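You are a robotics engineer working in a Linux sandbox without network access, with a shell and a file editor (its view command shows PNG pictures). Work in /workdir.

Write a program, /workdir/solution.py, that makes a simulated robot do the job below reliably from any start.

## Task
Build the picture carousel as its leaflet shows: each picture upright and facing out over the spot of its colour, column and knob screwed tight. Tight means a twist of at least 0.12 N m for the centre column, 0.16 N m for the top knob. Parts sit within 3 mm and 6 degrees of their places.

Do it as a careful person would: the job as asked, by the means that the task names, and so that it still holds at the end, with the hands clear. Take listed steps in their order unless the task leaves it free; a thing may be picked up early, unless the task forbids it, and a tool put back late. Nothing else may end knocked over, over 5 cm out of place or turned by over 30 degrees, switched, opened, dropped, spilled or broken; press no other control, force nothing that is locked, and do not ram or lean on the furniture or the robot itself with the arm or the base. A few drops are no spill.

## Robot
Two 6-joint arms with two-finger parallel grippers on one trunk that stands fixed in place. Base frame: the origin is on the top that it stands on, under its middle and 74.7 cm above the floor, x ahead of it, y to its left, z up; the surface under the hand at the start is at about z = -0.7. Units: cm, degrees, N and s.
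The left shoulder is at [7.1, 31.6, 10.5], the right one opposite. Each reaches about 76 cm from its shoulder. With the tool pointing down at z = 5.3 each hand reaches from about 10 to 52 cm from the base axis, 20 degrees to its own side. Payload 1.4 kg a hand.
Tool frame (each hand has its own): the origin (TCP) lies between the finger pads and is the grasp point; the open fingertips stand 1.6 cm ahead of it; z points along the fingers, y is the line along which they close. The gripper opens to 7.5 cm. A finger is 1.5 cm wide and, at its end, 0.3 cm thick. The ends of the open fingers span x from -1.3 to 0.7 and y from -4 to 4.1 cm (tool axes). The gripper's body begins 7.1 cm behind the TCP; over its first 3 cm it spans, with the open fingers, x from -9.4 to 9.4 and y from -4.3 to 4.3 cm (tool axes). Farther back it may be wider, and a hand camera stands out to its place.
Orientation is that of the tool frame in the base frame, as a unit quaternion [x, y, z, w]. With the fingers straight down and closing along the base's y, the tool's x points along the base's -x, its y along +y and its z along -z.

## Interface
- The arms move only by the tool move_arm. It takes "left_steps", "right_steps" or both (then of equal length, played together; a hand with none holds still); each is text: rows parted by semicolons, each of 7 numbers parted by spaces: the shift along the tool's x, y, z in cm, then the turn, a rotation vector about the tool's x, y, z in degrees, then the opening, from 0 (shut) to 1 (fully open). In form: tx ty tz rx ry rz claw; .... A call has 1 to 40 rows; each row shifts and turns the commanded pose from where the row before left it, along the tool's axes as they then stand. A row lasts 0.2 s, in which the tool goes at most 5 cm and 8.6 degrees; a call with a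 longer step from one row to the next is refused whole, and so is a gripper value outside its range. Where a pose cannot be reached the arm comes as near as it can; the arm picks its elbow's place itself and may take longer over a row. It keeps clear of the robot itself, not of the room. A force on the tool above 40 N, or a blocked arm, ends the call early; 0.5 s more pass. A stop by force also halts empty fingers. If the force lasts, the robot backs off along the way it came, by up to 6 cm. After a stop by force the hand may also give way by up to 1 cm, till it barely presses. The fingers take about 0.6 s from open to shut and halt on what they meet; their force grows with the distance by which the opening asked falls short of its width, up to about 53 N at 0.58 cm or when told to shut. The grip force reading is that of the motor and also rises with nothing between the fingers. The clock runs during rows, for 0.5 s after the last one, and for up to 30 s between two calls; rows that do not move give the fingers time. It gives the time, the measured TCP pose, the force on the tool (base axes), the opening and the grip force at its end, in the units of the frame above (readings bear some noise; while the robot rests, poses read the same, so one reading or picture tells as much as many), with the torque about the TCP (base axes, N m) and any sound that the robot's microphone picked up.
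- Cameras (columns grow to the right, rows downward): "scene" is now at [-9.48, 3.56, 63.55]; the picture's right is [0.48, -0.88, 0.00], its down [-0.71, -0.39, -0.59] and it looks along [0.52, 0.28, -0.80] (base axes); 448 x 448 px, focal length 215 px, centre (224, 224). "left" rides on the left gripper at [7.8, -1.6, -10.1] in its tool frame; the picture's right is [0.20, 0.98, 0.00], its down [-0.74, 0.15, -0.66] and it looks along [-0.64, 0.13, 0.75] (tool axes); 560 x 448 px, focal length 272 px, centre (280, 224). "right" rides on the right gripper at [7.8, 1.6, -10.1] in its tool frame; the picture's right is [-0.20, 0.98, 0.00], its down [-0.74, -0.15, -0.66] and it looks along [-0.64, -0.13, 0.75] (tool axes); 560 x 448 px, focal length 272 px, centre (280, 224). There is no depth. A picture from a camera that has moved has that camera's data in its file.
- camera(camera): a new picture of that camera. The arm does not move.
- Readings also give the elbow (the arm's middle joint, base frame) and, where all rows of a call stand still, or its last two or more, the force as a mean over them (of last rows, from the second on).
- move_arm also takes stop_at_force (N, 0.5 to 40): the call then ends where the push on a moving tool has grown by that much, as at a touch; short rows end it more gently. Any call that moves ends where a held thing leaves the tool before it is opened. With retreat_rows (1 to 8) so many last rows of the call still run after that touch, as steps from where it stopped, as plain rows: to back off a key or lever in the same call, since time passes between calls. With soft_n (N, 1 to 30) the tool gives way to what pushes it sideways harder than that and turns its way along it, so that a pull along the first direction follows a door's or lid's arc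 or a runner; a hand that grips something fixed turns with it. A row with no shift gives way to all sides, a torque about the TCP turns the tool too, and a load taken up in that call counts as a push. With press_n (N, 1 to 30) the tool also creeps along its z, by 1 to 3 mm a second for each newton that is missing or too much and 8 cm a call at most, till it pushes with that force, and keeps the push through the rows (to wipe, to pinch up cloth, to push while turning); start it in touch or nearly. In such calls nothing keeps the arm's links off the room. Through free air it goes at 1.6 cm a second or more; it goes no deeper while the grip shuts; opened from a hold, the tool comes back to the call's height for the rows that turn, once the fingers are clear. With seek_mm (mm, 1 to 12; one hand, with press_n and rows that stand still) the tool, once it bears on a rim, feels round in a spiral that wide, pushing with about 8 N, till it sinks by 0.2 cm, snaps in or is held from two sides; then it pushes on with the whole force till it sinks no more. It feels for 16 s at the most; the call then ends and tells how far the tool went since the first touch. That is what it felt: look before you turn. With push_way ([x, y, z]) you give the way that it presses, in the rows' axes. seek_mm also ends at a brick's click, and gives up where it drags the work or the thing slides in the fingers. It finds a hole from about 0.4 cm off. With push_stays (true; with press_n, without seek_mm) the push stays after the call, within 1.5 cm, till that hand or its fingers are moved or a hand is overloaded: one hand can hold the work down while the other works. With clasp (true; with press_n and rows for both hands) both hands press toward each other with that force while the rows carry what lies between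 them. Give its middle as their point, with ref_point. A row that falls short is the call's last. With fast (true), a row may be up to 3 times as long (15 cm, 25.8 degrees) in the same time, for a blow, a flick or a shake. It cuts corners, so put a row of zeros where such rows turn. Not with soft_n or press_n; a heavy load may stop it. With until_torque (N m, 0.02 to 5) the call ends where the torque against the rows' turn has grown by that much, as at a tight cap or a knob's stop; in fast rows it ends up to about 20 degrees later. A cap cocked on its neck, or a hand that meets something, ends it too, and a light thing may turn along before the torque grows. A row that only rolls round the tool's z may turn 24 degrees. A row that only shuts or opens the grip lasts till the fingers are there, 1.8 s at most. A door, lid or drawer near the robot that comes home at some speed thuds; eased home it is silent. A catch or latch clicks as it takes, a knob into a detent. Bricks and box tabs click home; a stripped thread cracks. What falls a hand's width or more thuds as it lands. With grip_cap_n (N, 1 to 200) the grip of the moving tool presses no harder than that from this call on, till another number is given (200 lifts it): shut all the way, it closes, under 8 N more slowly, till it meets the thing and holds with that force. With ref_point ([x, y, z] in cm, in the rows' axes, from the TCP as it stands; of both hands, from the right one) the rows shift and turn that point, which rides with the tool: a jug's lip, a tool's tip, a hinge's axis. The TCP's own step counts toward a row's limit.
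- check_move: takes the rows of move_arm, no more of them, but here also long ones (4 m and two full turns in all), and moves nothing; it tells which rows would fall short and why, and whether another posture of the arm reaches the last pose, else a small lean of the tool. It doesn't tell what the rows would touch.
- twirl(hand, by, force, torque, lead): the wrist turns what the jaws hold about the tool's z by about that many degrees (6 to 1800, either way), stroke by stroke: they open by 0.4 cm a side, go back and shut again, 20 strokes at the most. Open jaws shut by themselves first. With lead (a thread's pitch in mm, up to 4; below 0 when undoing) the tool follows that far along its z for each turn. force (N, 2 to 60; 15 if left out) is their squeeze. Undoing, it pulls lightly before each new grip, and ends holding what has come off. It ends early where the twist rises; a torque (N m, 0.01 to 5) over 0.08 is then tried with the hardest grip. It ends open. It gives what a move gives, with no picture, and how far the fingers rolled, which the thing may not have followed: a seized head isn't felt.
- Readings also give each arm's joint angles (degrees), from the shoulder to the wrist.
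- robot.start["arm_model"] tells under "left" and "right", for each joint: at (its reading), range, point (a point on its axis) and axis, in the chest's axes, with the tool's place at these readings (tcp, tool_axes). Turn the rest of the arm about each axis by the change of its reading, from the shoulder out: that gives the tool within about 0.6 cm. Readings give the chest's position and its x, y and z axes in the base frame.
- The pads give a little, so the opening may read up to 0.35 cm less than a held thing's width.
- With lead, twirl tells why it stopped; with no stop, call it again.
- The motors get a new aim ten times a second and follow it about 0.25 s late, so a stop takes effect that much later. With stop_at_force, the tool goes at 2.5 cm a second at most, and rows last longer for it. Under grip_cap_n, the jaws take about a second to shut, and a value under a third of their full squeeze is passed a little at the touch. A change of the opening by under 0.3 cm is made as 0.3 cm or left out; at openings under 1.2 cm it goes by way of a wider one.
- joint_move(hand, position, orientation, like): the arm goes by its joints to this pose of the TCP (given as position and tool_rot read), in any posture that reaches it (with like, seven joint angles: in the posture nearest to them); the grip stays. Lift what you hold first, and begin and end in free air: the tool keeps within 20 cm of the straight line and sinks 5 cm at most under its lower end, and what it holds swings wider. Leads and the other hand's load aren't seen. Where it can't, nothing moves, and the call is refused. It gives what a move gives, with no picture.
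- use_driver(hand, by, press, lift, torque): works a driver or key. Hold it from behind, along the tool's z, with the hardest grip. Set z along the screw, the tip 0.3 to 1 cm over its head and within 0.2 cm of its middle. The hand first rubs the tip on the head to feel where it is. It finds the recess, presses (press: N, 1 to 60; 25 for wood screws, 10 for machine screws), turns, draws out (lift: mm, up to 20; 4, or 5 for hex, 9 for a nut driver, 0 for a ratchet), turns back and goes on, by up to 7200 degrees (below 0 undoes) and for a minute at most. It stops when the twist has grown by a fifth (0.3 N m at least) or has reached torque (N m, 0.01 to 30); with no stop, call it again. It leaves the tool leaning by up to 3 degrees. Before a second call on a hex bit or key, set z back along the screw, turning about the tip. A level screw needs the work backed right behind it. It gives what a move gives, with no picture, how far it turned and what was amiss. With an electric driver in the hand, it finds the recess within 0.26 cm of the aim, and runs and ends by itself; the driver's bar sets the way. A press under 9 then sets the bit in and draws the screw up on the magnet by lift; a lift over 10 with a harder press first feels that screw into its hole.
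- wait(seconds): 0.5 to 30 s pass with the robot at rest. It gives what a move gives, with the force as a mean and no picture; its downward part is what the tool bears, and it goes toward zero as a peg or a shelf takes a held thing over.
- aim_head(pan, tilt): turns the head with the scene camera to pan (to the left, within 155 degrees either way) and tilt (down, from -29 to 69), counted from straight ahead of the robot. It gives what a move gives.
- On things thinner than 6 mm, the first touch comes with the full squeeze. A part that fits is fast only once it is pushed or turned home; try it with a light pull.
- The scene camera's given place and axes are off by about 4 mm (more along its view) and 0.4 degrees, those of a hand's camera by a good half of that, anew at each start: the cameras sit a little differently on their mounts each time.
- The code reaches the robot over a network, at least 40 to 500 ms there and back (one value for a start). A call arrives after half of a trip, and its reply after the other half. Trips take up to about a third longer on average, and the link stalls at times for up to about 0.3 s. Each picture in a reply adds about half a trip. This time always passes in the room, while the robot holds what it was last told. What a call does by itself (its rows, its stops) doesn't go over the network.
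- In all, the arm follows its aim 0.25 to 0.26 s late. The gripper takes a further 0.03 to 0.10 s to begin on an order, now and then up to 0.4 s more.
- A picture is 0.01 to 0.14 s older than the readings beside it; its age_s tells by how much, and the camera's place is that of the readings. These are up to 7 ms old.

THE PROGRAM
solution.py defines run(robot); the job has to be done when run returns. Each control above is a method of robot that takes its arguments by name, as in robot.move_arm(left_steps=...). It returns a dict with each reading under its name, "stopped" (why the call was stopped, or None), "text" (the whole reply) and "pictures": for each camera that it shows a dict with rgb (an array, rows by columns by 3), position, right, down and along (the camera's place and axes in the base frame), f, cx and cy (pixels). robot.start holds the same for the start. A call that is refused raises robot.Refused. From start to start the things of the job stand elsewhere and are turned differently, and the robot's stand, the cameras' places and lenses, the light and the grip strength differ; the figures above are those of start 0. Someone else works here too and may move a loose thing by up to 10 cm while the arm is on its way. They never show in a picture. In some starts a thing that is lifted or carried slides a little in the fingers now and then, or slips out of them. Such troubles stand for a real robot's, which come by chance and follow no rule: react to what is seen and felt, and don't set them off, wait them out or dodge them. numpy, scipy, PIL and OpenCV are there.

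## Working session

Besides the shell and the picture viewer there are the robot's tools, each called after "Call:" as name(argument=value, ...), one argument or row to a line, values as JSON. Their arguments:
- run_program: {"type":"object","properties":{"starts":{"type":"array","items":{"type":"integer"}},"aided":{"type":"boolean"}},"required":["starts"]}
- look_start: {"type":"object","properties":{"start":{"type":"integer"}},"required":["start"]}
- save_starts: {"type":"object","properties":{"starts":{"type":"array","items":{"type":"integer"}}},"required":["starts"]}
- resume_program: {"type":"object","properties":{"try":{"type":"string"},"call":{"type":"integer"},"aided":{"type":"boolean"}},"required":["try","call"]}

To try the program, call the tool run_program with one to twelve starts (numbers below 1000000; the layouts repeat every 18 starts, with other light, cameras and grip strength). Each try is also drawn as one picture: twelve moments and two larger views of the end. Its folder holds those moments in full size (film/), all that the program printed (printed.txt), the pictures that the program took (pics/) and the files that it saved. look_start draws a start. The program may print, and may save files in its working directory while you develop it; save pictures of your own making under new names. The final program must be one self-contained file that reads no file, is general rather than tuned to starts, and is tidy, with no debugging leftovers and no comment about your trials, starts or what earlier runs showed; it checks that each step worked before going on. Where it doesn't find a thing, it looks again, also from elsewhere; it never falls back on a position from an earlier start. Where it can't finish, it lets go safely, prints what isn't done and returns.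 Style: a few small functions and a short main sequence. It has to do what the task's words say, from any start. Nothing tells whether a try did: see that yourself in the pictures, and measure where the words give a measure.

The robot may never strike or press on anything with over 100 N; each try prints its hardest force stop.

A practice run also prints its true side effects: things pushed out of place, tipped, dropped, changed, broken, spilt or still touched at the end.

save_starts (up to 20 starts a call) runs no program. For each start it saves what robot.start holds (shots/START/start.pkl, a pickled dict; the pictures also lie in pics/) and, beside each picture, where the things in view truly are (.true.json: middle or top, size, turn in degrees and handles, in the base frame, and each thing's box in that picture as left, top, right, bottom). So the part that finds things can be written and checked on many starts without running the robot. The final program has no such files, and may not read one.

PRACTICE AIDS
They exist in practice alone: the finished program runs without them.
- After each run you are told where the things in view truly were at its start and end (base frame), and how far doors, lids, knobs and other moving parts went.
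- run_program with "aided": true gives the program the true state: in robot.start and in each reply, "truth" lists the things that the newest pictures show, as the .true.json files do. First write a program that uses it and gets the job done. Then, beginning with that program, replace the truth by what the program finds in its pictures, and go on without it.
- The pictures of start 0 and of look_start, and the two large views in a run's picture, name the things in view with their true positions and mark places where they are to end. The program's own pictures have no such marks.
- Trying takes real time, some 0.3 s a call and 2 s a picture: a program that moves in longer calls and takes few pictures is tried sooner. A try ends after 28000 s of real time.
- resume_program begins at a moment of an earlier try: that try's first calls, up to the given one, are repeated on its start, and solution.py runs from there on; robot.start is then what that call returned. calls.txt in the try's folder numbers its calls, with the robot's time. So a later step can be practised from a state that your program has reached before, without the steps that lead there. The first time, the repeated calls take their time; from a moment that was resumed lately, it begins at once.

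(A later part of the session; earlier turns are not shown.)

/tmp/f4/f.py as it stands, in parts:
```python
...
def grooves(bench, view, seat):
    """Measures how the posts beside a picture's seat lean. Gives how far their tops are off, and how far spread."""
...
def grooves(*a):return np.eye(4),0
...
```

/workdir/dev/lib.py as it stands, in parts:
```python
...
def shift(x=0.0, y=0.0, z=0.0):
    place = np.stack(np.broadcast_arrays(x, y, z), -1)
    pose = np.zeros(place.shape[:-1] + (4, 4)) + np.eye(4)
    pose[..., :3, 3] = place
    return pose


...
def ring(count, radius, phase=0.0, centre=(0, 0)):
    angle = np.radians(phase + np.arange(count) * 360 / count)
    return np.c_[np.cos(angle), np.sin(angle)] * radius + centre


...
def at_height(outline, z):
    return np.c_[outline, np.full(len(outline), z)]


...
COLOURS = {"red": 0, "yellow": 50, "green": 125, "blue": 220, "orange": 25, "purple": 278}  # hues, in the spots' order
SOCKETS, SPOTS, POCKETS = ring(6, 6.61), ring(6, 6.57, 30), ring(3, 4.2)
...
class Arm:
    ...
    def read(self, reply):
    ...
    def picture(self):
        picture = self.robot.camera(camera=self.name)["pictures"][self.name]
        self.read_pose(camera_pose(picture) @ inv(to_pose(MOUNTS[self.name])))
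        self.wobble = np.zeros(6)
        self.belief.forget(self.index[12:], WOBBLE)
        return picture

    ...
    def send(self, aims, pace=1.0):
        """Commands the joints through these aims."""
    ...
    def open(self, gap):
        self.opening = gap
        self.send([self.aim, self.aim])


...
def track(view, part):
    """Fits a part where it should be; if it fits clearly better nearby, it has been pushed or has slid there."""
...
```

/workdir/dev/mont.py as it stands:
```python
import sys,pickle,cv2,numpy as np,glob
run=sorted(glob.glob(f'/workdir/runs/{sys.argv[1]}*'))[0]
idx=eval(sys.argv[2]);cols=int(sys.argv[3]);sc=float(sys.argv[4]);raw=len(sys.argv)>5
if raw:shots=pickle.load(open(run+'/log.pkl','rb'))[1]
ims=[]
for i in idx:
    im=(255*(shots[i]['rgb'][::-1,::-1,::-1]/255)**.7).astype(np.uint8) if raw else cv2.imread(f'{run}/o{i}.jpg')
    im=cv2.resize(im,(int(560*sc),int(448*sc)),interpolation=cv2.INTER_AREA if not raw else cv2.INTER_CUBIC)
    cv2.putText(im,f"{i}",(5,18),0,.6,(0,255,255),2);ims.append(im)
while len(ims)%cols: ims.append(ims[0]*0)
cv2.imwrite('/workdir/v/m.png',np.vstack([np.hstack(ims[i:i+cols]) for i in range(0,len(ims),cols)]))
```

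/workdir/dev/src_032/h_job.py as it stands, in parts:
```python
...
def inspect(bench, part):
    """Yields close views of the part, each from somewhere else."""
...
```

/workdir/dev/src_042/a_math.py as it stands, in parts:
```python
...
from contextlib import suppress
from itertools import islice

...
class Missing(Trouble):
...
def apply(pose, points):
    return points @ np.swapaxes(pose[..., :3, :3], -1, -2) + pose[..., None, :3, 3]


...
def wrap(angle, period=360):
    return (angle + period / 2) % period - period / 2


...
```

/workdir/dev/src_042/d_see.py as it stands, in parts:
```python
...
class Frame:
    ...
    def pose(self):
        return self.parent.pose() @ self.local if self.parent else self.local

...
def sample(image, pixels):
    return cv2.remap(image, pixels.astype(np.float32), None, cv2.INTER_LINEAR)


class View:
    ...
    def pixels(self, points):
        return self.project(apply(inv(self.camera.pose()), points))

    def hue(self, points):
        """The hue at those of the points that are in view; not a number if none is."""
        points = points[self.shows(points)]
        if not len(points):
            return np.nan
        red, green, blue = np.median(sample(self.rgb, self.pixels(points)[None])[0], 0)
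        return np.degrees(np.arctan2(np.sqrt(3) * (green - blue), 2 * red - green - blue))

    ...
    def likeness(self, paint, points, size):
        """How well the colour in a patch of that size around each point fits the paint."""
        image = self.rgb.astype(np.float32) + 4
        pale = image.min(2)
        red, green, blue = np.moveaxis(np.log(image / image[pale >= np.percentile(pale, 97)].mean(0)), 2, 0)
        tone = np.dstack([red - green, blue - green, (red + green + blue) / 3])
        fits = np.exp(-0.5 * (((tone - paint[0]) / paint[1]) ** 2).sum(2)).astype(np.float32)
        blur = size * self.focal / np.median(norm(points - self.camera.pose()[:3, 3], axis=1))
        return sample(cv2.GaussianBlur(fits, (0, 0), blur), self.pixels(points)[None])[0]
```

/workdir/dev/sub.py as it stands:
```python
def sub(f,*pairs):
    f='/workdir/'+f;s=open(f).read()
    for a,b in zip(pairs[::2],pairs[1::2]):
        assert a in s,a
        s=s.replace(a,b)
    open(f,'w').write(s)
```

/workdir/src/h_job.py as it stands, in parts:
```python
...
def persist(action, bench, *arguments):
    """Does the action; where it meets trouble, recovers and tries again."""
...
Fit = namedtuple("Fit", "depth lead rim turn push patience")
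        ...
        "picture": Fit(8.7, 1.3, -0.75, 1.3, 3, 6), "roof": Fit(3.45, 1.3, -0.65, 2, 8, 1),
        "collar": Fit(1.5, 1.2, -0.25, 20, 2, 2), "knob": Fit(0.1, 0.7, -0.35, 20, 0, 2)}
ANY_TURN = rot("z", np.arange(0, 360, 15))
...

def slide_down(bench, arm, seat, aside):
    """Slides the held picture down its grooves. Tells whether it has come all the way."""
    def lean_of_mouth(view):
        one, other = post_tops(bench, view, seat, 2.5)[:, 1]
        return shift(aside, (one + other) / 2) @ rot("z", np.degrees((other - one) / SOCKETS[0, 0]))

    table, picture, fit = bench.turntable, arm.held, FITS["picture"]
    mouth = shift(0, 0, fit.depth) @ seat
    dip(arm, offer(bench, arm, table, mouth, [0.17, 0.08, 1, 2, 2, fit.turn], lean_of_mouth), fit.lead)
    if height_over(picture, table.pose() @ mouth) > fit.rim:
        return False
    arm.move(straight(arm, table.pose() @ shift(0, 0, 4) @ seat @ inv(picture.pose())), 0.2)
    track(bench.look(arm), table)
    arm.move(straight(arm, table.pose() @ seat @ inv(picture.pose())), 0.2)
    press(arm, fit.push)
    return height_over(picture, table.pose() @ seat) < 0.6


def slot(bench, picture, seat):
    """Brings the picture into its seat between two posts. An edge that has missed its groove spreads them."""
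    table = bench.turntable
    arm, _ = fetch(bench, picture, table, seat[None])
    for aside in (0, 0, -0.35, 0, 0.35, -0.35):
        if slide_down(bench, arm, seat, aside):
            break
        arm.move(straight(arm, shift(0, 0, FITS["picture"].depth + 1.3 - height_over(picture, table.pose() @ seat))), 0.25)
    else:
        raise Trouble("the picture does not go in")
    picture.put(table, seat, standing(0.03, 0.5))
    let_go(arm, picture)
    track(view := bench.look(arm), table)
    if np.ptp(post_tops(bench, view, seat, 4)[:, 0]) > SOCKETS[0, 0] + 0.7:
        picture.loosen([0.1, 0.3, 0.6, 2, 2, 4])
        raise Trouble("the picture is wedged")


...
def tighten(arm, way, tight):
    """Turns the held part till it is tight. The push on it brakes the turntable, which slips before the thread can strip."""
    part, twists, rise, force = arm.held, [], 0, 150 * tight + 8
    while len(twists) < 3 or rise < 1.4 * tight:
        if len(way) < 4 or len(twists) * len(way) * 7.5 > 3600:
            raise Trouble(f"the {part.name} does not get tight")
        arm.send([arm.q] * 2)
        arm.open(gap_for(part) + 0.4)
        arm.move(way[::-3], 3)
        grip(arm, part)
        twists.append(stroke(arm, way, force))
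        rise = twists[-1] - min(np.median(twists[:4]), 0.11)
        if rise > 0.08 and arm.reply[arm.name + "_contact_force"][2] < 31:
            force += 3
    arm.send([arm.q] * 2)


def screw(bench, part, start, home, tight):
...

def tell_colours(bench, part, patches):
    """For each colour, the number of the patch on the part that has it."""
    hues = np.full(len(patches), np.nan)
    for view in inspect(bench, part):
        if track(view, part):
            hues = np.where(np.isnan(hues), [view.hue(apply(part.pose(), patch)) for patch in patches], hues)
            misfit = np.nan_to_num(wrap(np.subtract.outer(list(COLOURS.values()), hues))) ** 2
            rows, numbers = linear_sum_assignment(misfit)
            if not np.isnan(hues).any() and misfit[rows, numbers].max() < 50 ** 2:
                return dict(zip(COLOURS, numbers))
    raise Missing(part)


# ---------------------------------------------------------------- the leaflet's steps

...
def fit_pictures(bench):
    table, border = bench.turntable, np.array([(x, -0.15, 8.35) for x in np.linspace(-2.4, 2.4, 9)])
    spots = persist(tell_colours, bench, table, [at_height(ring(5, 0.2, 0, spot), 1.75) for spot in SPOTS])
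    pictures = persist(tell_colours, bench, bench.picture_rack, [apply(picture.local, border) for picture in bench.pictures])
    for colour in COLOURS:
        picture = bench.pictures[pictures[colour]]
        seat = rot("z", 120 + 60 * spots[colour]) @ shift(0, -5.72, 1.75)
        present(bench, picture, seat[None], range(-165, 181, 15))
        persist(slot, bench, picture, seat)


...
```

```bash
cd /workdir/dev; python3 - <<'E'
from sub import sub
s=open('../src/h_job.py').read()
a=s.index("def tell_colours");b=s.index("# ---------------------------------------------------------------- the leaflet's steps")
sub('src/h_job.py',s[a:b],'''def tell_colours(bench, part, patches, orders):
    """For each colour, the number of the patch on the part that has it. The numbers are in one of these orders."""
    misfit, orders = np.zeros((6, 6)), np.array(list(orders))
    for view in inspect(bench, part):
        if track(view, part):
            hues = [view.hue(apply(part.pose(), patch)) for patch in patches]
            misfit += np.nan_to_num(wrap(np.subtract.outer(list(COLOURS.values()), hues))).clip(-70, 70) ** 2
            costs = misfit[range(6), orders].sum(1)
            if misfit.any(0).sum() >= 5 and np.sort(costs)[1] > costs.min() + 20 ** 2:
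                return dict(zip(COLOURS, orders[costs.argmin()]))
    raise Missing(part)


''',
"""    spots = persist(tell_colours, bench, table, [at_height(ring(5, 0.2, 0, spot), 1.75) for spot in SPOTS])
    pictures = persist(tell_colours, bench, bench.picture_rack, [apply(picture.local, border) for picture in bench.pictures])
""","""    dots, borders = [at_height(ring(5, 0.2, 0, spot), 1.75) for spot in SPOTS], [apply(picture.local, border) for picture in bench.pictures]
    spots = persist(tell_colours, bench, table, dots, [np.roll(range(6), turn) for turn in range(6)])
    pictures = persist(tell_colours, bench, bench.picture_rack, borders, list(permutations(range(6))))
""","np.array(list(orders))","np.array(orders)")
sub('src/a_math.py',"import islice","import islice, permutations")
sub('src/d_see.py','''    def hue(self, points):''','''    def balanced(self):
        """The picture without its colour cast: its palest parts are taken to be white."""
        image = self.rgb.astype(np.float32) + 4
        pale = image.min(2)
        return image / image[pale >= np.percentile(pale, 97)].mean(0)

    def hue(self, points):''',
"np.median(sample(self.rgb, self.pixels(points)[None])[0], 0)","np.median(sample(self.balanced(), self.pixels(points)[None])[0], 0)",
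"""        image = self.rgb.astype(np.float32) + 4
        pale = image.min(2)
        red, green, blue = np.moveaxis(np.log(image / image[pale >= np.percentile(pale, 97)].mean(0)), 2, 0)
""","""        red, green, blue = np.moveaxis(np.log(self.balanced()), 2, 0)
""")
E
cd ..; grep -n -B14 -A14 "force on the tool" runs/049_start415/out.txt | cut -c1-330
```

```text
354-  #236 picture rack 0.89 , knob 0.57  m0.9 m0.6
355-  #237 picture rack 0.93 , knob 0.63  m0.5
356-   hover (.39 .03 .84) (1 -1 -0) F 1 dip (.14 .12 .17) (-0 0 0) F 8
357-TAKE knob t=1359.7 call=853 left pitch 15 [58, 29, 90, 48, 89, 6]
358-  #238 picture rack 0.66 , knob 0.65 (.2 .1 .2 .0 -.0 .0) m6.9 m2.3 m0.4
359-  #239 picture rack 0.70 , knob 0.62  m0.4
360-  #240 picture rack 0.71 , knob 0.68  pad 1.3 (.10 .04) gap 2.58
361-  #241 knob 0.66 
362-  #242 turntable 0.81 , knob 0.73 
363-  #243 turntable 0.81 , knob 0.72  m1.3 m0.7
364-  #244 turntable 0.81 , knob 0.75  m0.3
365-   hover (-.03 .13 .90) (-1 -0 1) F 1 dip (-.01 -.09 .05) (1 -0 1) F 3 (-.01 -.09 .05) (-.01 -.09 .05) TOUCH
366-   press (-.04 -.08 .01) (1 -0 1) F 2 s9/6/3:0.05
367-  #245 turntable 0.76  (-.03 -.02 -.01) (-.04 -.05 .01) (-.02 -.01 .03) (-.00 .02 .03) (-.04 .00 .04) (-.03 .02 .04) (-.12 .03 .08) (-.12 .05 .08) MOVED turntable (.0 .0 .3) 0 tilt 0 (-.13 .16 .32) (-.17 .17 .37) (-.20 .15 .49) MOVED turntable (-.1 .0 .3) 0 tilt 1 (-.05 -.01 -.06) SEEN -0.06 MOVED turntable (.0 .0 -.6) 0 til
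368:   ! move_arm stopped in row 13 (left hand): the force on the tool passed its limit at 40 N (the readings are from after the stop); the commanded pose is now the measured one
369-  #247 turntable 0.72 (-.1 .0 -.0 -.0 .0 -3.0)Trying again, since the left arm was stopped.
370-
371-  #248 picture rack 0.78 , turntable 0.57 , post rack 0.79 , tray 0.96 (-.3 .0 .3 .0 -.0 .1)
372-TAKE knob t=1555.9 call=971 left pitch 15 [33, 15, 77, 74, 87, -1]
373-  #249 turntable 0.78 , knob 0.69  m4.4 m2.4 m0.4
374-  #250 turntable 0.77 , knob 0.67  m0.4
375-  #251 turntable 0.69 , knob 0.64  pad 1.08 (-.10 .09) gap 2.52 MOVED turntable (.0 -.1 .0) -24 tilt 0 s10/3/2:0.14 MOVED turntable (.1 .1 .0) -79 tilt 0 s19/32/26:0.3 MOVED turntable (.0 -.1 .0) -128 tilt 0 s19/35/29:0.37 MOVED turntable (.0 .0 .0) -109 tilt 0 s19/38/31:0.39
376-  #252 turntable 0.55 (-.1 -.1 -.1 -.0 -.0 -37.4) ERR (-.00 -.01 -.13) z 13.35 tilt 0 0
377-SAVE c1001 call 1001 t 1605.8
378-The carousel is built.
```

```bash
cd /workdir; awk '/TAKE collar/{f=1} /TAKE knob/{f=0} f' runs/049_start402/out.txt | grep -vE '^$' | sed -E 's/ m[0-9.]+//g' | cut -c1-230
```

```text
TAKE collar t=1292.0 call=797 right pitch 30 [17, 9, 121, 17, 87, -9]
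  #218 tray 0.66 , collar 0.85 
  #219 tray 0.64 , collar 0.82 
  #220 tray 0.62 , collar 0.73  pad 0.52 (.02 .06) MOVED brass collar (-.1 .0 .1) 8 tilt 1 gap 1.95
  #221 collar 0.82 
  #222 turntable 0.76 , collar 0.86  ERR (-.09 -.11 -.05) z 17.4 tilt 3 0
  #223 turntable 0.77 , collar 0.85  ERR (-.07 -.10 -.05) z 17.4 tilt 3 0
  #224 turntable 0.76 , collar 0.78  ERR (.02 -.06 -.05) z 15.2 tilt 2 0
   hover (-.01 -.05 1.20) (1 -1 -1) F 2 dip (.33 .12 -.07) (0 -0 -1) F 2 (.33 .12 -.07) (.33 .12 -.07) TOUCH (.33 .12 -.00)
  #225 turntable 0.75 , collar 0.85  ERR (-.06 -.06 -.07) z 14.0 tilt 0 0
  #226 turntable 0.72 , collar 0.84  ERR (.04 -.04 -.02) z 14.7 tilt 0 0
   hover (-.12 -.10 .73) (0 -0 -1) F 1 dip (.05 .06 -1.59) (-1 2 -1) F -2 (.05 .06 -1.59) (.05 .06 -1.59)
  #227 collar 0.74 (-.5 -.3 .9 -9.4 16.8 .0) (-.41 -.27 -.65) SEEN -0.65
   press (-.55 -.24 -.71) (-1 0 -0) F 2 (-.55 -.24 .79)
   press (-.53 -.32 -.74) (-1 1 -0) F 3 (-.53 -.32 .76)
   press (-.54 -.25 -.80) (-1 1 -0) F 3 (-.54 -.25 .70) (-.54 -.25 .70)Trying again, since the collar does not go home.
 PUTBACK
  #228 picture rack 0.66 (-.8 .1 1.6 -.1 -.1 .1), turntable 0.47 (.4 -.1 .1 .1 -.1 -3.1), post rack 0.73 (-.1 -.0 .2 .0 -.0 -.2), tray 0.68 (.0 -.5 .2 -.2 -.1 -.6)
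TAKE collar t=1371.5 call=843 right pitch 30 [16, 9, 121, 17, 86, -10]
  #229 tray 0.48 (.3 -.6 .1 -.2 -.1 .3), collar 0.83 (-.2 .7 -.1 .0 .0 .0)
  #230 tray 0.63 , collar 0.82 
  #231 tray 0.61 , collar 0.72  pad 0.51 (-.11 -.06) MOVED top knob (.4 -.7 .0) 0 tilt 0 MOVED fittings tray (.3 -.8 .0) 0 tilt 0 gap 1.92
  #232 collar 0.85 
  #233 turntable 0.75 (-.2 .1 -.0 -.1 -.0 2.8), collar 0.89  ERR (-.12 -.24 .06) z 17.1 tilt 3 0
  #234 turntable 0.77 , collar 0.90  ERR (-.11 -.22 .04) z 17.1 tilt 3 0
  #235 turntable 0.72 , collar 0.90  ERR (-.13 -.23 .01) z 14.1 tilt 1 0
  #236 turntable 0.73 , collar 0.90  ERR (-.14 -.18 .00) z 14.8 tilt 1 0
   hover (-.08 -.05 .85) (0 -0 -2) F -2 dip (-.26 -.05 -1.53) (-1 3 -2) F 2 (-.26 -.05 -1.53) (-.26 -.05 -1.53)
  #237 collar 0.68 (-.7 -.4 1.0 -9.6 16.7 .1) (-.91 -.48 -.46) SEEN -0.46
  #238 turntable 0.66 , collar 0.57  ERR (-.57 -.70 1.08) z 12.4 tilt 2 0
  #239 turntable 0.61 , collar 0.85 (1.1 .6 -.7 9.2 -16.4 -.0) ERR (-.15 -.10 -.07) z 14.1 tilt 20 0
  #240 turntable 0.71 , collar 0.91  ERR (-.08 -.20 .04) z 14.4 tilt 1 0
  #241 turntable 0.73 , collar 0.89  ERR (-.02 -.07 .01) z 15.2 tilt 2 0
   hover (-.04 -.05 1.26) (1 -2 -3) F 2 dip (.05 -.03 -1.63) (-1 1 -3) F -1 (.05 -.03 -1.63) (.05 -.03 -1.63)
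  #242 collar 0.76 (-.2 -.1 .6 -10.0 17.2 .2) (-.21 -.13 -.87) SEEN -0.87
   press (-.27 -.20 -.75) (-0 -1 -0) F 2 (-.27 -.20 .75)
   press (-.32 -.22 -.80) (0 -0 -0) F 3 (-.32 -.22 .70)
   press (-.34 -.31 -.84) (0 -0 -0) F 3 (-.34 -.31 .66) (-.34 -.31 .66)Trying again, since the collar does not go home.
 PUTBACK
  #243 picture rack 0.68 (-.9 .2 1.5 -.0 -.1 -.1), turntable 0.48 (.3 -.1 .1 .1 -.0 -3.3), post rack 0.74 , tray 0.70 (.6 -.4 -.5 -.1 -.1 -.3)
TAKE collar t=1542.3 call=912 right pitch 30 [19, 9, 121, 17, 95, 5]
  #244 tray 0.46 (.4 -.6 .0 -.2 -.1 .5), collar 0.84 (-.5 .6 -.1 .0 .0 .0)
  #245 tray 0.63 , collar 0.81 
  #246 tray 0.63 , collar 0.69  pad 0.55 (.02 -.04) MOVED brass collar (.2 .1 .0) -6 tilt 1 MOVED top knob (.2 -.8 .0) 1 tilt 0 MOVED fittings tray (.2 -.8 .0) 1 tilt 0 gap 1.92
  #247 collar 0.80 (.1 .0 .0 -.6 1.6 .1)
  #248 turntable 0.77 (-.1 .1 -.0 -.1 -.1 3.5), collar 0.86  ERR (-.16 -.32 .10) z 17.1 tilt 4 0
  #249 turntable 0.77 , collar 0.83  ERR (-.15 -.29 .09) z 17.1 tilt 4 0
  #250 turntable 0.75 , collar 0.84  ERR (-.12 -.21 .05) z 14.9 tilt 1 0
   hover (-.09 -.06 1.00) (0 -1 -3) F -1 dip (.26 .08 .00) (0 0 -3) F 0 (.26 .08 .00) (.26 .08 .00) TOUCH (.26 .08 -.00)
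  #251 turntable 0.73 , collar 0.90  ERR (-.11 -.15 .00) z 14.4 tilt 1 0
  #252 turntable 0.70 , collar 0.89  ERR (-.04 -.08 .02) z 14.5 tilt 1 0
  #253 turntable 0.73 , collar 0.90  ERR (-.04 -.12 .03) z 14.9 tilt 2 0
   hover (-.18 .01 .98) (0 -1 -3) F 1 dip (-.05 .06 -.63) (-0 1 -3) F -3 (-.05 .06 -.63) (-.05 .06 -.63)
  #254 collar 0.84  (-.04 .02 -.63) SEEN -0.63
   press (-.03 .14 -1.58) (-0 0 -0) F 3 (-.03 .14 -.08)
  #255 turntable 0.68 , collar 0.60  (.01 .01 -.11) ERR (.01 -.09 -.06) z 12.4 tilt 0 0 DEV (.01 .01 -.11 .24 -.39 .02)
SAVE c955 call 955 t 1616.2
```

```bash
cd /workdir; cat > dev/tq.py <<'E'
import sys,glob,re
for d in sorted(glob.glob(f'/workdir/runs/{sys.argv[1]}*')):
    for blk in open(d+'/out.txt').read().split('TAKE ')[1:]:
        s=re.findall(r' s(\d+)/(\d+)/(-?\d+):(-?[\d.]+)',blk)
        if len(s)>2:print(d[-3:],blk[:3],f'{len(s)}x{s[-1][0]}','base',' '.join(x[3].replace('0.','.') for x in s[1:5]),'end',' '.join(f"{x[1]}/{x[2]}:{x[3].replace('0.','.')}" for x in s[-5:]))
E
python3 dev/tq.py 049; grep -o " s[0-9]*/[0-9]*/[-0-9]*:[-0-9.]*" runs/049_start415/out.txt | tail -32 | tr -d '\n'
```

```text
279 col 9x25 base .08 .06 .13 .05 end 26/22:.05 26/22:.11 26/20:.09 26/21:.05 26/21:.29
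279 kno 15x20 base .11 .05 .07 .04 end 32/25:.08 32/24:.04 32/25:.07 32/23:.16 35/27:.37
400 col 9x25 base .04 .03 .03 .07 end 26/20:.07 26/20:.04 26/19:.04 26/20:.02 26/20:.26
400 kno 15x21 base .09 .06 .08 .05 end 32/22:.02 32/23:.09 32/22:.05 32/22:.18 35/24:.33
401 col 9x25 base .04 .04 .05 .05 end 26/22:.05 26/22:.05 26/23:.07 26/22:.08 26/23:.29
401 kno 13x24 base .08 .06 .09 .11 end 32/24:.06 32/24:.07 32/24:.07 32/24:.08 32/23:.33
402 col 9x25 base .07 .08 .07 .07 end 26/21:.07 26/22:.05 26/21:.1 26/22:.05 26/22:.34
402 kno 17x18 base .06 .15 .08 .08 end 32/25:.07 32/25:.06 32/26:.1 32/25:.08 32/27:.35
403 col 9x25 base .08 .05 .09 .07 end 26/22:.07 26/21:.05 26/22:.09 26/22:.07 26/22:.29
403 kno 14x23 base .07 .02 .08 .04 end 32/25:.06 32/24:.06 32/22:.01 32/28:.1 32/24:.35
404 col 9x25 base .06 .05 .08 .06 end 26/23:.06 26/23:.02 26/23:.03 26/23:.03 26/24:.27
404 kno 17x18 base .05 .06 .04 .0 end 32/25:.0 32/25:-.01 32/25:.01 32/26:.07 32/26:.32
414 col 7x31 base .06 .03 .09 .06 end 26/19:.03 26/21:.09 26/22:.06 26/21:.06 26/22:.28
414 kno 13x22 base .07 .06 .06 .08 end 32/24:.09 32/22:.06 32/25:.09 32/24:.09 32/24:.36
415 col 9x25 base .01 .05 .02 .02 end 26/23:.02 26/23:.06 26/22:.05 26/23:.05 26/24:.29
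415 kno 15x18 base .09 .0 .06 .03 end 32/26:.04 32/26:.09 32/25:.06 32/25:.06 32/27:.0
415 kno 4x19 base .3 .37 .39 end 3/2:.14 32/26:.3 35/29:.37 38/31:.39
416 col 8x31 base .13 .07 .07 .08 end 26/19:.07 26/17:.08 26/17:.07 26/18:.22 29/21:.28
416 kno 13x23 base -.04 .1 .04 .05 end 32/22:.08 32/22:.05 32/21:.08 32/22:.1 32/23:.33
417 col 7x31 base .07 .08 .07 .07 end 26/23:.08 26/20:.07 26/22:.07 26/23:.06 26/23:.3
423 col 12x19 base .04 .08 .06 .04 end 26/23:.09 26/23:.09 26/22:.02 26/23:.15 29/25:.31
423 kno 21x13 base .06 .07 .07 .09 end 32/26:.03 32/26:.09 32/27:.09 32/26:.05 32/27:.32
441 col 9x25 base .06 .1 .1 .08 end 26/21:.08 26/22:.1 26/22:.08 26/21:.09 26/22:.36
441 kno 15x20 base .09 .06 .03 .04 end 32/24:.06 32/23:.04 32/24:.04 32/23:.21 35/27:.36
 s15/3/4:0.06 s25/26/22:0.01 s25/26/22:0.05 s25/26/23:0.02 s25/26/23:0.02 s25/26/23:0.06 s25/26/22:0.05 s25/26/23:0.05 s25/26/24:0.29 s9/6/3:0.05 s2/3/6:0.09 s18/32/27:0.0 s18/32/27:0.06 s18/32/26:0.03 s18/32/26:0.04 s18/32/26:0.02 s18/32/27:0.05 s18/32/28:0.03 s18/32/27:0.07 s18/32/26:0.04 s18/32/26:0.09 s18/32/25:0.06 s18/32/25:0.06 s18/32/27:0.0 s10/3/2:0.14 s19/32/26:0.3 s19/35/29:0.37 s19/38/31:0.39
```

```bash
cd /workdir; cat > dev/at.py <<'E'
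import sys,glob,re
for d in sorted(glob.glob(f'/workdir/runs/{sys.argv[1]}*')):
    o=[];last=''
    for blk in open(d+'/out.txt').read().split('TAKE ')[1:]:
        n=blk.count('hover')
        if n:o.append((' '+blk[:4]+':' if blk[:4]!=last else ',')+str(n));last=blk[:4]
    print(d[-3:],''.join(o))
E
python3 dev/at.py 049; awk '/TAKE picture/{n++} /TAKE roof/{n=0} n==6' runs/049_start400/out.txt | grep -E "TAKE|hover|Try|SLID" -B1 | grep -v '^--' | sed -E 's/ m[0-9.]+//g' | cut -c1-200
```

```text
279  glid:1,1,1 turn:1 colu:2 post:1,3,1,1,1,3 pict:1,1,1,1,1,1 roof:1 coll:1 knob:1
400  glid:1,1,1 turn:1 colu:2 post:1,1,1,1,1,1 pict:1,1,1,1,1,10 roof:1 coll:2 knob:1
401  glid:1,1,1 turn:1 colu:2 post:1,1,1,1,1,1 pict:1,2,1,1,1,2 roof:1 coll:1 knob:1
402  glid:1,1,1 turn:1 colu:2 post:1,1,1,1,1,1 pict:1,1,1,1,1,2 roof:1 coll:2,2,2 knob:1,1
403  glid:1,1,1 turn:1 colu:2 post:1,1,1,1,1,1 pict:1,1,1,1,1,2 roof:1 coll:2 knob:2
404  glid:1,1,1 turn:1 colu:2 post:1,1,1,1,1,1 pict:1,1,1,3,1,1 roof:1 coll:2 knob:1,1
414  glid:1,1,1 turn:1 colu:2 post:1,1,1,1,1,1 pict:1,1,1,1,1,1 roof:1 coll:1 knob:1
415  glid:1,1,1 turn:1 colu:2 post:1,1,1,1,1,1 pict:1,1,1,1,2,2 roof:1 coll:3 knob:1,1
416  glid:1,1,1 turn:1 colu:2 post:1,1,1,1,2,2 pict:1,2,1,1,1,1 roof:1 coll:1 knob:1
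417  glid:1,1,1 turn:1 colu:2 post:1,1,1,1,2,2
423  glid:1,1,1 turn:1 colu:1,2 post:1,2,2,2,2,1 pict:1,1,1,1,3,1 roof:1 coll:1 knob:1
441  glid:1,1,1 turn:1 colu:2 post:1,1,3,1,1,1 pict:1,1,3,1,2,1 roof:1 coll:1 knob:1
TAKE picture t=1439.9 call=756 left pitch 10 [32, -2, 116, 59, 78, -56]
  #218 turntable 0.57 , picture 0.60 , post 0.57 , post 0.48  GRV (-.09 -.02 .04 -.03)
   hover (-.18 -.06 .90) (0 -3 0) F 1 dip (.05 -.06 -1.42) (-0 4 0) F -1 (.05 -.06 -1.42)
  #222 turntable 0.58 , picture 0.53 , post 0.56 , post 0.51  GRV (-.06 -.01 .14 .01)
   hover (-.18 .04 .92) (0 -3 1) F 0 dip (.01 .02 -1.38) (0 4 0) F 0 (.01 .02 -1.38)
  #225 turntable 0.59 , picture 0.62 , post 0.55 , post 0.55  GRV (-.07 -.03 .08 .00)
   hover (-.43 -.04 1.07) (0 -3 1) F 2 dip (-.21 -.01 -1.37) (-0 5 0) F 0 (-.21 -.01 -1.37)
  #229 turntable 0.59 , picture 0.63 , post 0.57 , post 0.56  GRV (-.00 -.03 .08 -.00)
   hover (-.15 -.07 1.05) (0 -3 -0) F -1 dip (-.02 -.00 -1.43) (-0 5 0) F 0 (-.02 -.00 -1.43)
  #232 turntable 0.60 , picture 0.62 , post 0.57 , post 0.58  GRV (-.02 -.03 .03 -.02)
   hover (.26 .01 1.09) (0 -3 0) F 2 dip (.51 -.44 .02) (-1 1 0) F 5 (.51 -.44 .02) (.51 -.44 8.72)
  #234 turntable 0.58 , picture 0.63 , post 0.59 , post 0.53  GRV (-.10 -.03 .09 .00)
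   hover (-.54 -.04 1.04) (0 -3 0) F 1 dip (-.47 -.08 -1.48) (-0 5 0) F -2 (-.47 -.08 -1.48)
  #235 turntable 0.54 
   press (-.24 -.07 -7.53) (0 -1 -0) F 2 (-.24 -.07 1.17) (-.24 -.07 1.17)Trying again, since the picture does not go in.
  #239 turntable 0.59 , picture 0.63 , post 0.60 , post 0.53  GRV (-.05 -.02 .13 -.01)
   hover (-.16 -.06 .61) (0 -2 0) F -1 dip (.02 -.18 -1.39) (-0 4 -0) F 0 (.02 -.18 -1.39)
  #242 turntable 0.57 , picture 0.60 , post 0.56 , post 0.51  GRV (-.05 -.02 .15 -.01)
   hover (-.15 -.06 .78) (-0 -3 0) F 0 dip (.02 -.08 -1.40) (-0 4 -0) F -2 (.02 -.08 -1.40)
  #246 turntable 0.59 , picture 0.64 , post 0.53 , post 0.53  GRV (-.14 -.03 .06 .00)
   hover (-.53 -.05 .89) (0 -3 0) F 0 dip (-.34 -.07 -1.39) (-0 4 0) F -1 (-.34 -.07 -1.39)
  #249 turntable 0.59 , picture 0.61 , post 0.53 (-.0 -.0 .1 -1.4 .6 .2), post 0.60  GRV (-.01 -.05 .23 .00)
   hover (-.12 .04 1.10) (0 -3 1) F 1 dip (.06 .10 -1.43) (-0 5 0) F 0 (.06 .10 -1.43)
```

```bash
cd /workdir; awk '/TAKE picture/{n++} /TAKE roof/{n=0} n==6' runs/049_start400/out.txt | sed -E 's/ m[0-9.]+//g' | grep -E "press|ERR|SPREAD|pad" | cut -c1-170 | head -30;  grep "TAKE picture" runs/049_start400/out.txt; python3 dev/mont.py 049_start400 "[218,219,223,250]" 2 1.3
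```

```text
  #214 picture rack 0.81 , picture 0.80  pad 7.55 (.01 .22) gap 0.21
   press (-.12 -.17 -7.55) (-0 -1 -0) F 4 (-.12 -.17 1.15) (-.12 -.17 1.15)
   press (-.20 -.11 -7.61) (0 -1 -1) F 3 (-.20 -.11 1.09) (-.20 -.11 1.09) MOVED turntable (.1 .1 -.1) -1 tilt 0
   press (-.18 -.21 -7.58) (-0 -2 -0) F 1 (-.18 -.21 1.12) (-.18 -.21 1.12)
   press (-.17 -.04 -7.48) (0 -1 0) F 2 (-.17 -.04 1.22) (-.17 -.04 1.22)
   press (-.24 -.07 -7.53) (0 -1 -0) F 2 (-.24 -.07 1.17) (-.24 -.07 1.17)Trying again, since the picture does not go in.
   press (-.17 -.07 -7.51) (-0 -1 0) F 4 (-.17 -.07 1.19) (-.17 -.07 1.19)
   press (-.19 -.10 -7.62) (0 -1 -0) F 3 (-.19 -.10 1.08) (-.19 -.10 1.08)
   press (-.24 .01 -7.57) (-0 -1 -0) F 3 (-.24 .01 1.13) (-.24 .01 1.13)
   press (.01 .27 -8.58) (-0 -1 0) F 3 (.01 .27 .12)
  #251 turntable 0.61 , post 0.72 , post 0.53  SPREAD (.01 .00 -.00 -.02) DEV
TAKE picture t=973.5 call=513 left pitch 15 [44, 6, 108, 54, 76, -43]
TAKE picture t=1061.3 call=559 left pitch 15 [37, -17, 128, 58, 75, -50]
TAKE picture t=1148.3 call=604 left pitch 15 [24, 8, 105, 59, 73, -63]
TAKE picture t=1254.2 call=659 left pitch 15 [52, -4, 118, 52, 77, -34]
TAKE picture t=1348.5 call=708 left pitch 15 [37, 16, 95, 58, 75, -49]
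TAKE picture t=1439.9 call=756 left pitch 10 [32, -2, 116, 59, 78, -56]
```

View /workdir/v/m.png

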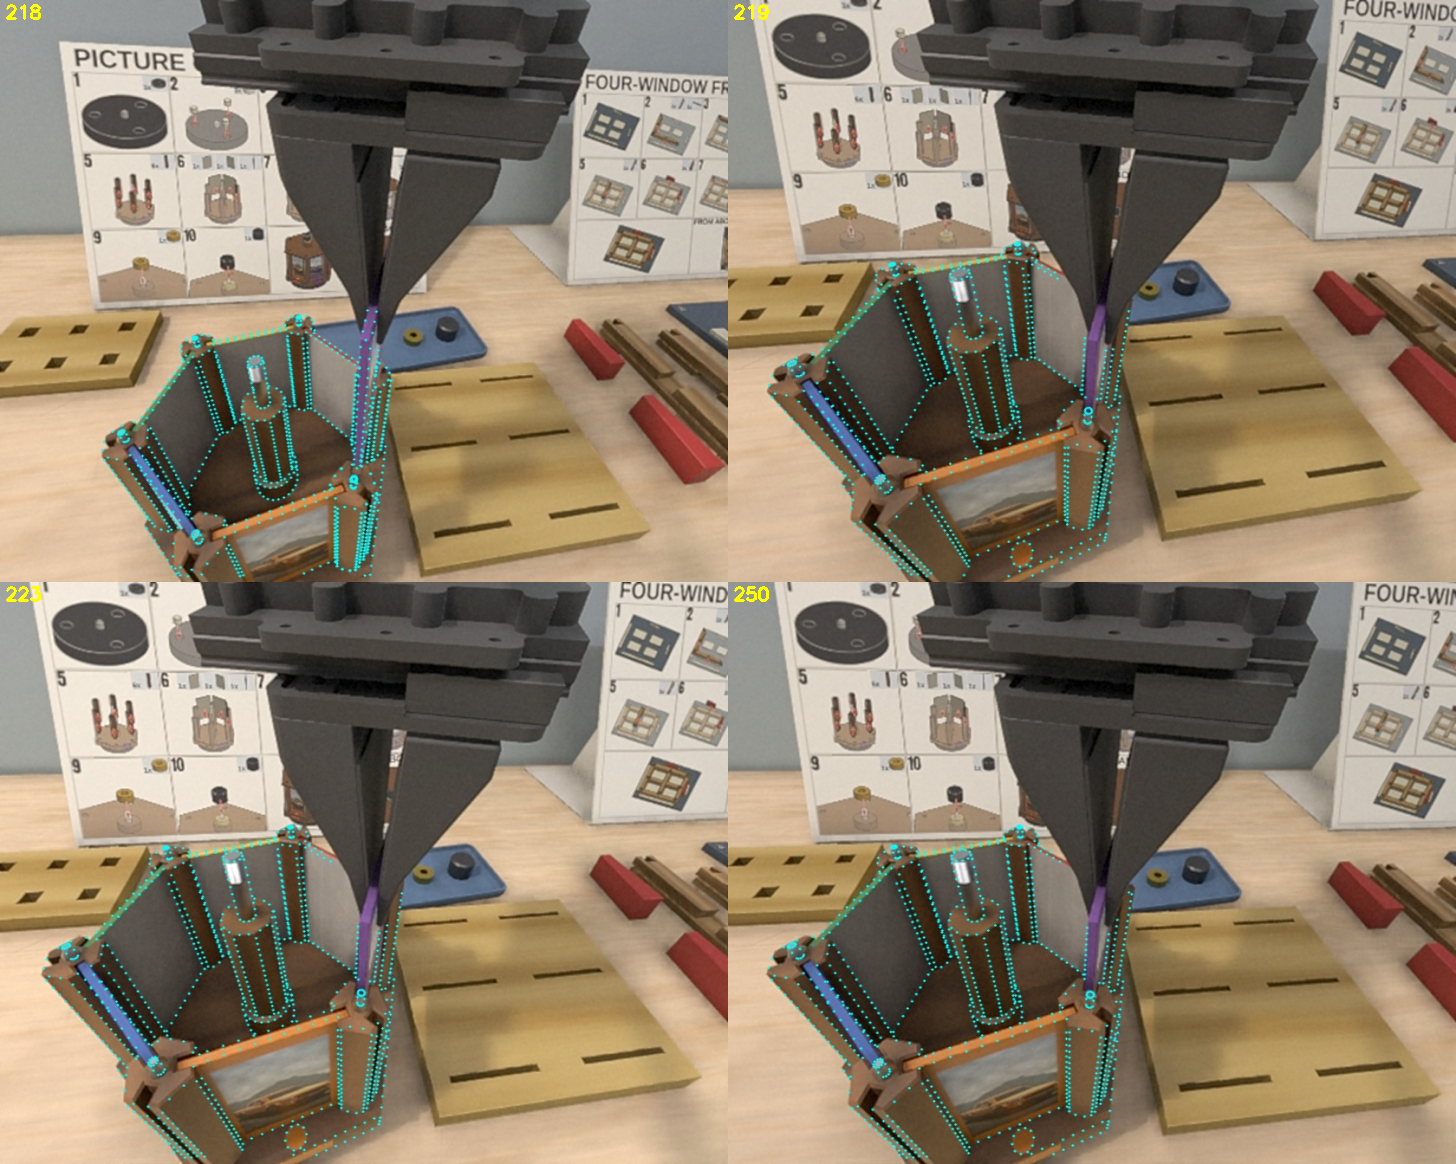

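```bash
cd /workdir/dev; python3 - <<'E'
from sub import sub
sub('src/h_job.py',
'"collar": Fit(1.5, 1.2, -0.25, 20, 2, 2)','"collar": Fit(1.5, 1.2, -0.25, 20, 0, 2)',
"def slide_down(bench, arm, seat, aside):","def slide_down(bench, arm, seat, along, across):",
'"""Slides the held picture down its grooves. Tells','"""Slides the held picture down its grooves, entering this far off their middle. Tells',
"shift(aside, (one + other) / 2)","shift(along, across + (one + other) / 2)",
"""    for aside in (0, 0, -0.35, 0, 0.35, -0.35):
        if slide_down(bench, arm, seat, aside):""","""    for offset in (0, 0), (0, 0), (-0.35, 0), (0, 0.14), (0, -0.14), (0.35, 0), (-0.2, 0.2), (-0.2, -0.2):
        if slide_down(bench, arm, seat, *offset):""")
E
cd ..; grep -n -B12 "could not be lined" runs/049_start423/out.txt | cut -c1-200 | tail -9; head -8 runs/049_start279/out.txt | cut -c1-330; grep -n -B4 -A8 "column is not" runs/049_start279/out.txt | cut -c1-200
```

```text
173-  #120 turntable 0.68 
174-TURNED 44.45231176583661
175-TAKE post t=831.0 call=476 left pitch 55 [-6, 56, 45, 24, 79, -10]
176-  #121 post rack 0.76 , post 0.79  m3.8 m1.3 m0.9 m0.8 m2.3
177-  #122 post rack 0.75 , post 0.78  m2.2 m0.8
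178-  #123 post rack 0.77 , post 0.76  m0.9 m1.5 m0.8 m0.9 m1.2
179-  #124 post rack 0.79 , post 0.78  m1.9 m1.0 m1.6 m1.1 m1.5
180-  #125 post rack 0.74 , post 0.69  m1.1 m0.4 m0.3 m0.5 m0.9
181:  #126 post rack 0.75 , post 0.70  m0.3 m0.3 m0.3Trying again, since the left hand could not be lined up.

  #0 picture rack 0.67 (.0 -.0 1.0 -.4 -.3 -.0), tray 0.77 (-.0 -.0 .3 .0 -.1 -.0), leaflet 0.90 (-3.0 5.2 -1.0 -3.6 .8 5.8)
  #1 picture rack 0.67 (-.0 .0 .3 -.2 -.0 .0), turntable 0.66 (-.0 -.0 -.5 -.1 .0 -.0), roof 0.67 , post rack 0.72 (-.0 -.0 -.6 .1 .1 -.0), foot 0.80 (.0 -.0 -.6 .0 .0 .1), tray 0.78 (.0 .0 .4 .0 -.0 -.0), column 0.48 (-.0 -.2 -2.6 -.1 .0 1.2)
  #2 leaflet 0.87 (-3.2 5.1 -1.0 -4.1 1.9 6.6)
  #3 fingers 0.76 (-.1 .4 .1 .2 .1 -.2), picture rack 0.76 (-.4 .3 .3 1.9 -2.0 -.2), foot 0.86 , tray 0.80 
  #4 fingers 0.78 , picture rack 0.76 , foot 0.90 , post rack 0.64 (-.1 -.3 .2 .1 -.1 -.4), tray 0.86 
  #5 fingers 0.76 , turntable 0.86 (-.0 -.3 -.1 -.4 .6 .1), foot 0.82 
  #6 fingers 0.71 , picture rack 0.76 , foot 0.80 
66-SAVE c132 call 132 t 191.3
67-
68-  #47 column 0.38 NO 
69-  #48 column 0.38 NO 
70:  #49 column 0.61 (1.0 -2.6 -.3 -.3 .1 -9.6)Trying again, since the column is not where it was.
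71-
72-  #50 picture rack 0.66 (-.3 -.2 .5 -.1 -.0 .0), turntable 0.58 (.0 .2 -.4 -.0 .0 -.3), roof 0.69 , post rack 0.72 (.4 .4 -.4 .0 .0 .4), tray 0.77 (-.4 -.3 .4 -.0 -.0 -.3)
73-  #51 column 0.49 (-1.7 -2.8 .1 -.0 .0 -5.5)
74-  #52 column 0.63 (.0 .1 -1.8 -.0 -.0 -5.1)
75-  #53 column 0.79 (.1 -.4 -.2 -.1 .1 7.6)
76-  #54 column 0.78 
77-TAKE column t=219.5 call=152 left pitch 30 [-66, 53, 43, 53, 98, 8]
78-  #55 column 0.76  m2.7 m0.2
```

```bash
cd /workdir/dev; python3 - <<'E'
from sub import sub
sub('src/h_job.py',"""            force += 3
    arm.send([arm.q] * 2)
""","""            force += 3
    arm.send([arm.q] * 2)
    print(f"The {part.name} is tight: the twist rose by {rise:.2f} N m.")
""")
E
cd ..; cat src/[a-z]_*.py > /tmp/final.py; python3 - <<'E'
import ast,re,collections
s=open('/tmp/final.py').read();t=ast.parse(s)
c=collections.Counter(re.findall(r'[A-Za-z_]\w*',re.sub(r'""".*?"""|#.*?\n','\n',s,flags=re.S)))
for n in ast.walk(t):
    if isinstance(n,(ast.FunctionDef,ast.ClassDef)) and c[n.name]<2:print('unused',n.name)
    if isinstance(n,ast.Name) and isinstance(n.ctx,ast.Store) and c[n.id]<2:print('unused',n.id)
    if isinstance(n,ast.Attribute) and isinstance(n.ctx,ast.Store) and c[n.attr]<2:print('unused attr',n.attr)
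    if isinstance(n,ast.FunctionDef):
        loads={x.id for x in ast.walk(n) if isinstance(x,ast.Name) and isinstance(x.ctx,ast.Load)}
        for a in [a.arg for a in n.args.args]+[x.id for x in ast.walk(n) if isinstance(x,ast.Name) and isinstance(x.ctx,ast.Store)]:
            if a not in loads and a not in('self','_'):print(n.name,'unused',a)
print(len(s.split('\n')),max(map(len,s.split('\n'))),sum(len(l)>140 for l in s.split('\n')))
E
grep -n "strain(" /tmp/final.py | cut -c1-150; grep -c "" /tmp/final.py; grep -hE "^  #[0-4] " runs/049*/out.txt | grep -E "NO|roof 0.[0-9]+ [^,]*$" | cut -c1-250
```

```text
plan unused row
plan unused row
unused run
1781 142 3
591:    def strain(self, q, point, force, torque=(0, 0, 0)):
1231:        aim = q + arm.strain(q, goal[:3, 3], drag * way - 1.3 * UP) + 0.8 * STICTION * np.clip((q - arm.q) / 0.2, -1, 1)
1238:    push = arm.strain(q, arm.pose(q)[:3, 3], -1.5 * UP)
1258:    middle = arm.q + arm.strain(arm.q, arm.pose()[:3, 3], -force * UP)
1577:    goals = [q + arm.strain(q, centre, -push * UP) for q, push in zip(way, forces)]
1628:        arm.move([q + arm.strain(q, column.pose()[:3, 3], -3 * UP) for q in arm.solve(column.pose() @ turns @ grasp)])
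1662:        arm.move([q + arm.strain(q, pose[:3, 3], -force * UP) for q, pose in zip(way, trail)], 0.2)
1780
  #1 picture rack 0.58 , turntable 0.62 (-.0 -.0 -.4 -.2 .1 -.0), roof 0.68 (-.0 -.0 -.5 .1 -.1 -.0), post rack 0.68 (-.0 -.0 -.6 -.1 .0 .1), foot 0.59 (.0 .0 -.7 -.0 .0 -3.3), tray 0.74 (.0 .0 .5 -.0 -.1 .0), column 0.40 NO 
  #3 fingers 0.87 , turntable 0.81 (-.2 -.3 .1 -2.0 -2.4 -1.5), foot 0.47 NO , roof 0.87 
  #4 fingers 0.79 , turntable 0.82 , foot 0.48 NO , post rack 0.56 , tray 0.74 (.1 .3 .2 -.1 -.1 .2)
  #3 fingers 0.83 (-.1 .2 .2 .1 .2 -.0), turntable 0.86 (-.3 -1.8 -.1 -3.2 -2.9 1.7), foot 0.82 , roof 0.83 
  #4 fingers 0.84 , turntable 0.87 , roof 0.89 
  #4 fingers 0.86 , turntable 0.80 , roof 0.87 
  #3 fingers 0.82 (-.4 -.0 .5 .0 -.1 .1), turntable 0.81 (-.8 .3 -.3 3.5 -.2 -6.5), roof 0.86 
  #4 fingers 0.83 , turntable 0.86 , roof 0.94 
  #3 fingers 0.83 (-.2 -.0 -.2 -.1 -.2 .2), turntable 0.81 (1.1 -.2 -.5 -.3 -4.1 6.4), roof 0.87 
```

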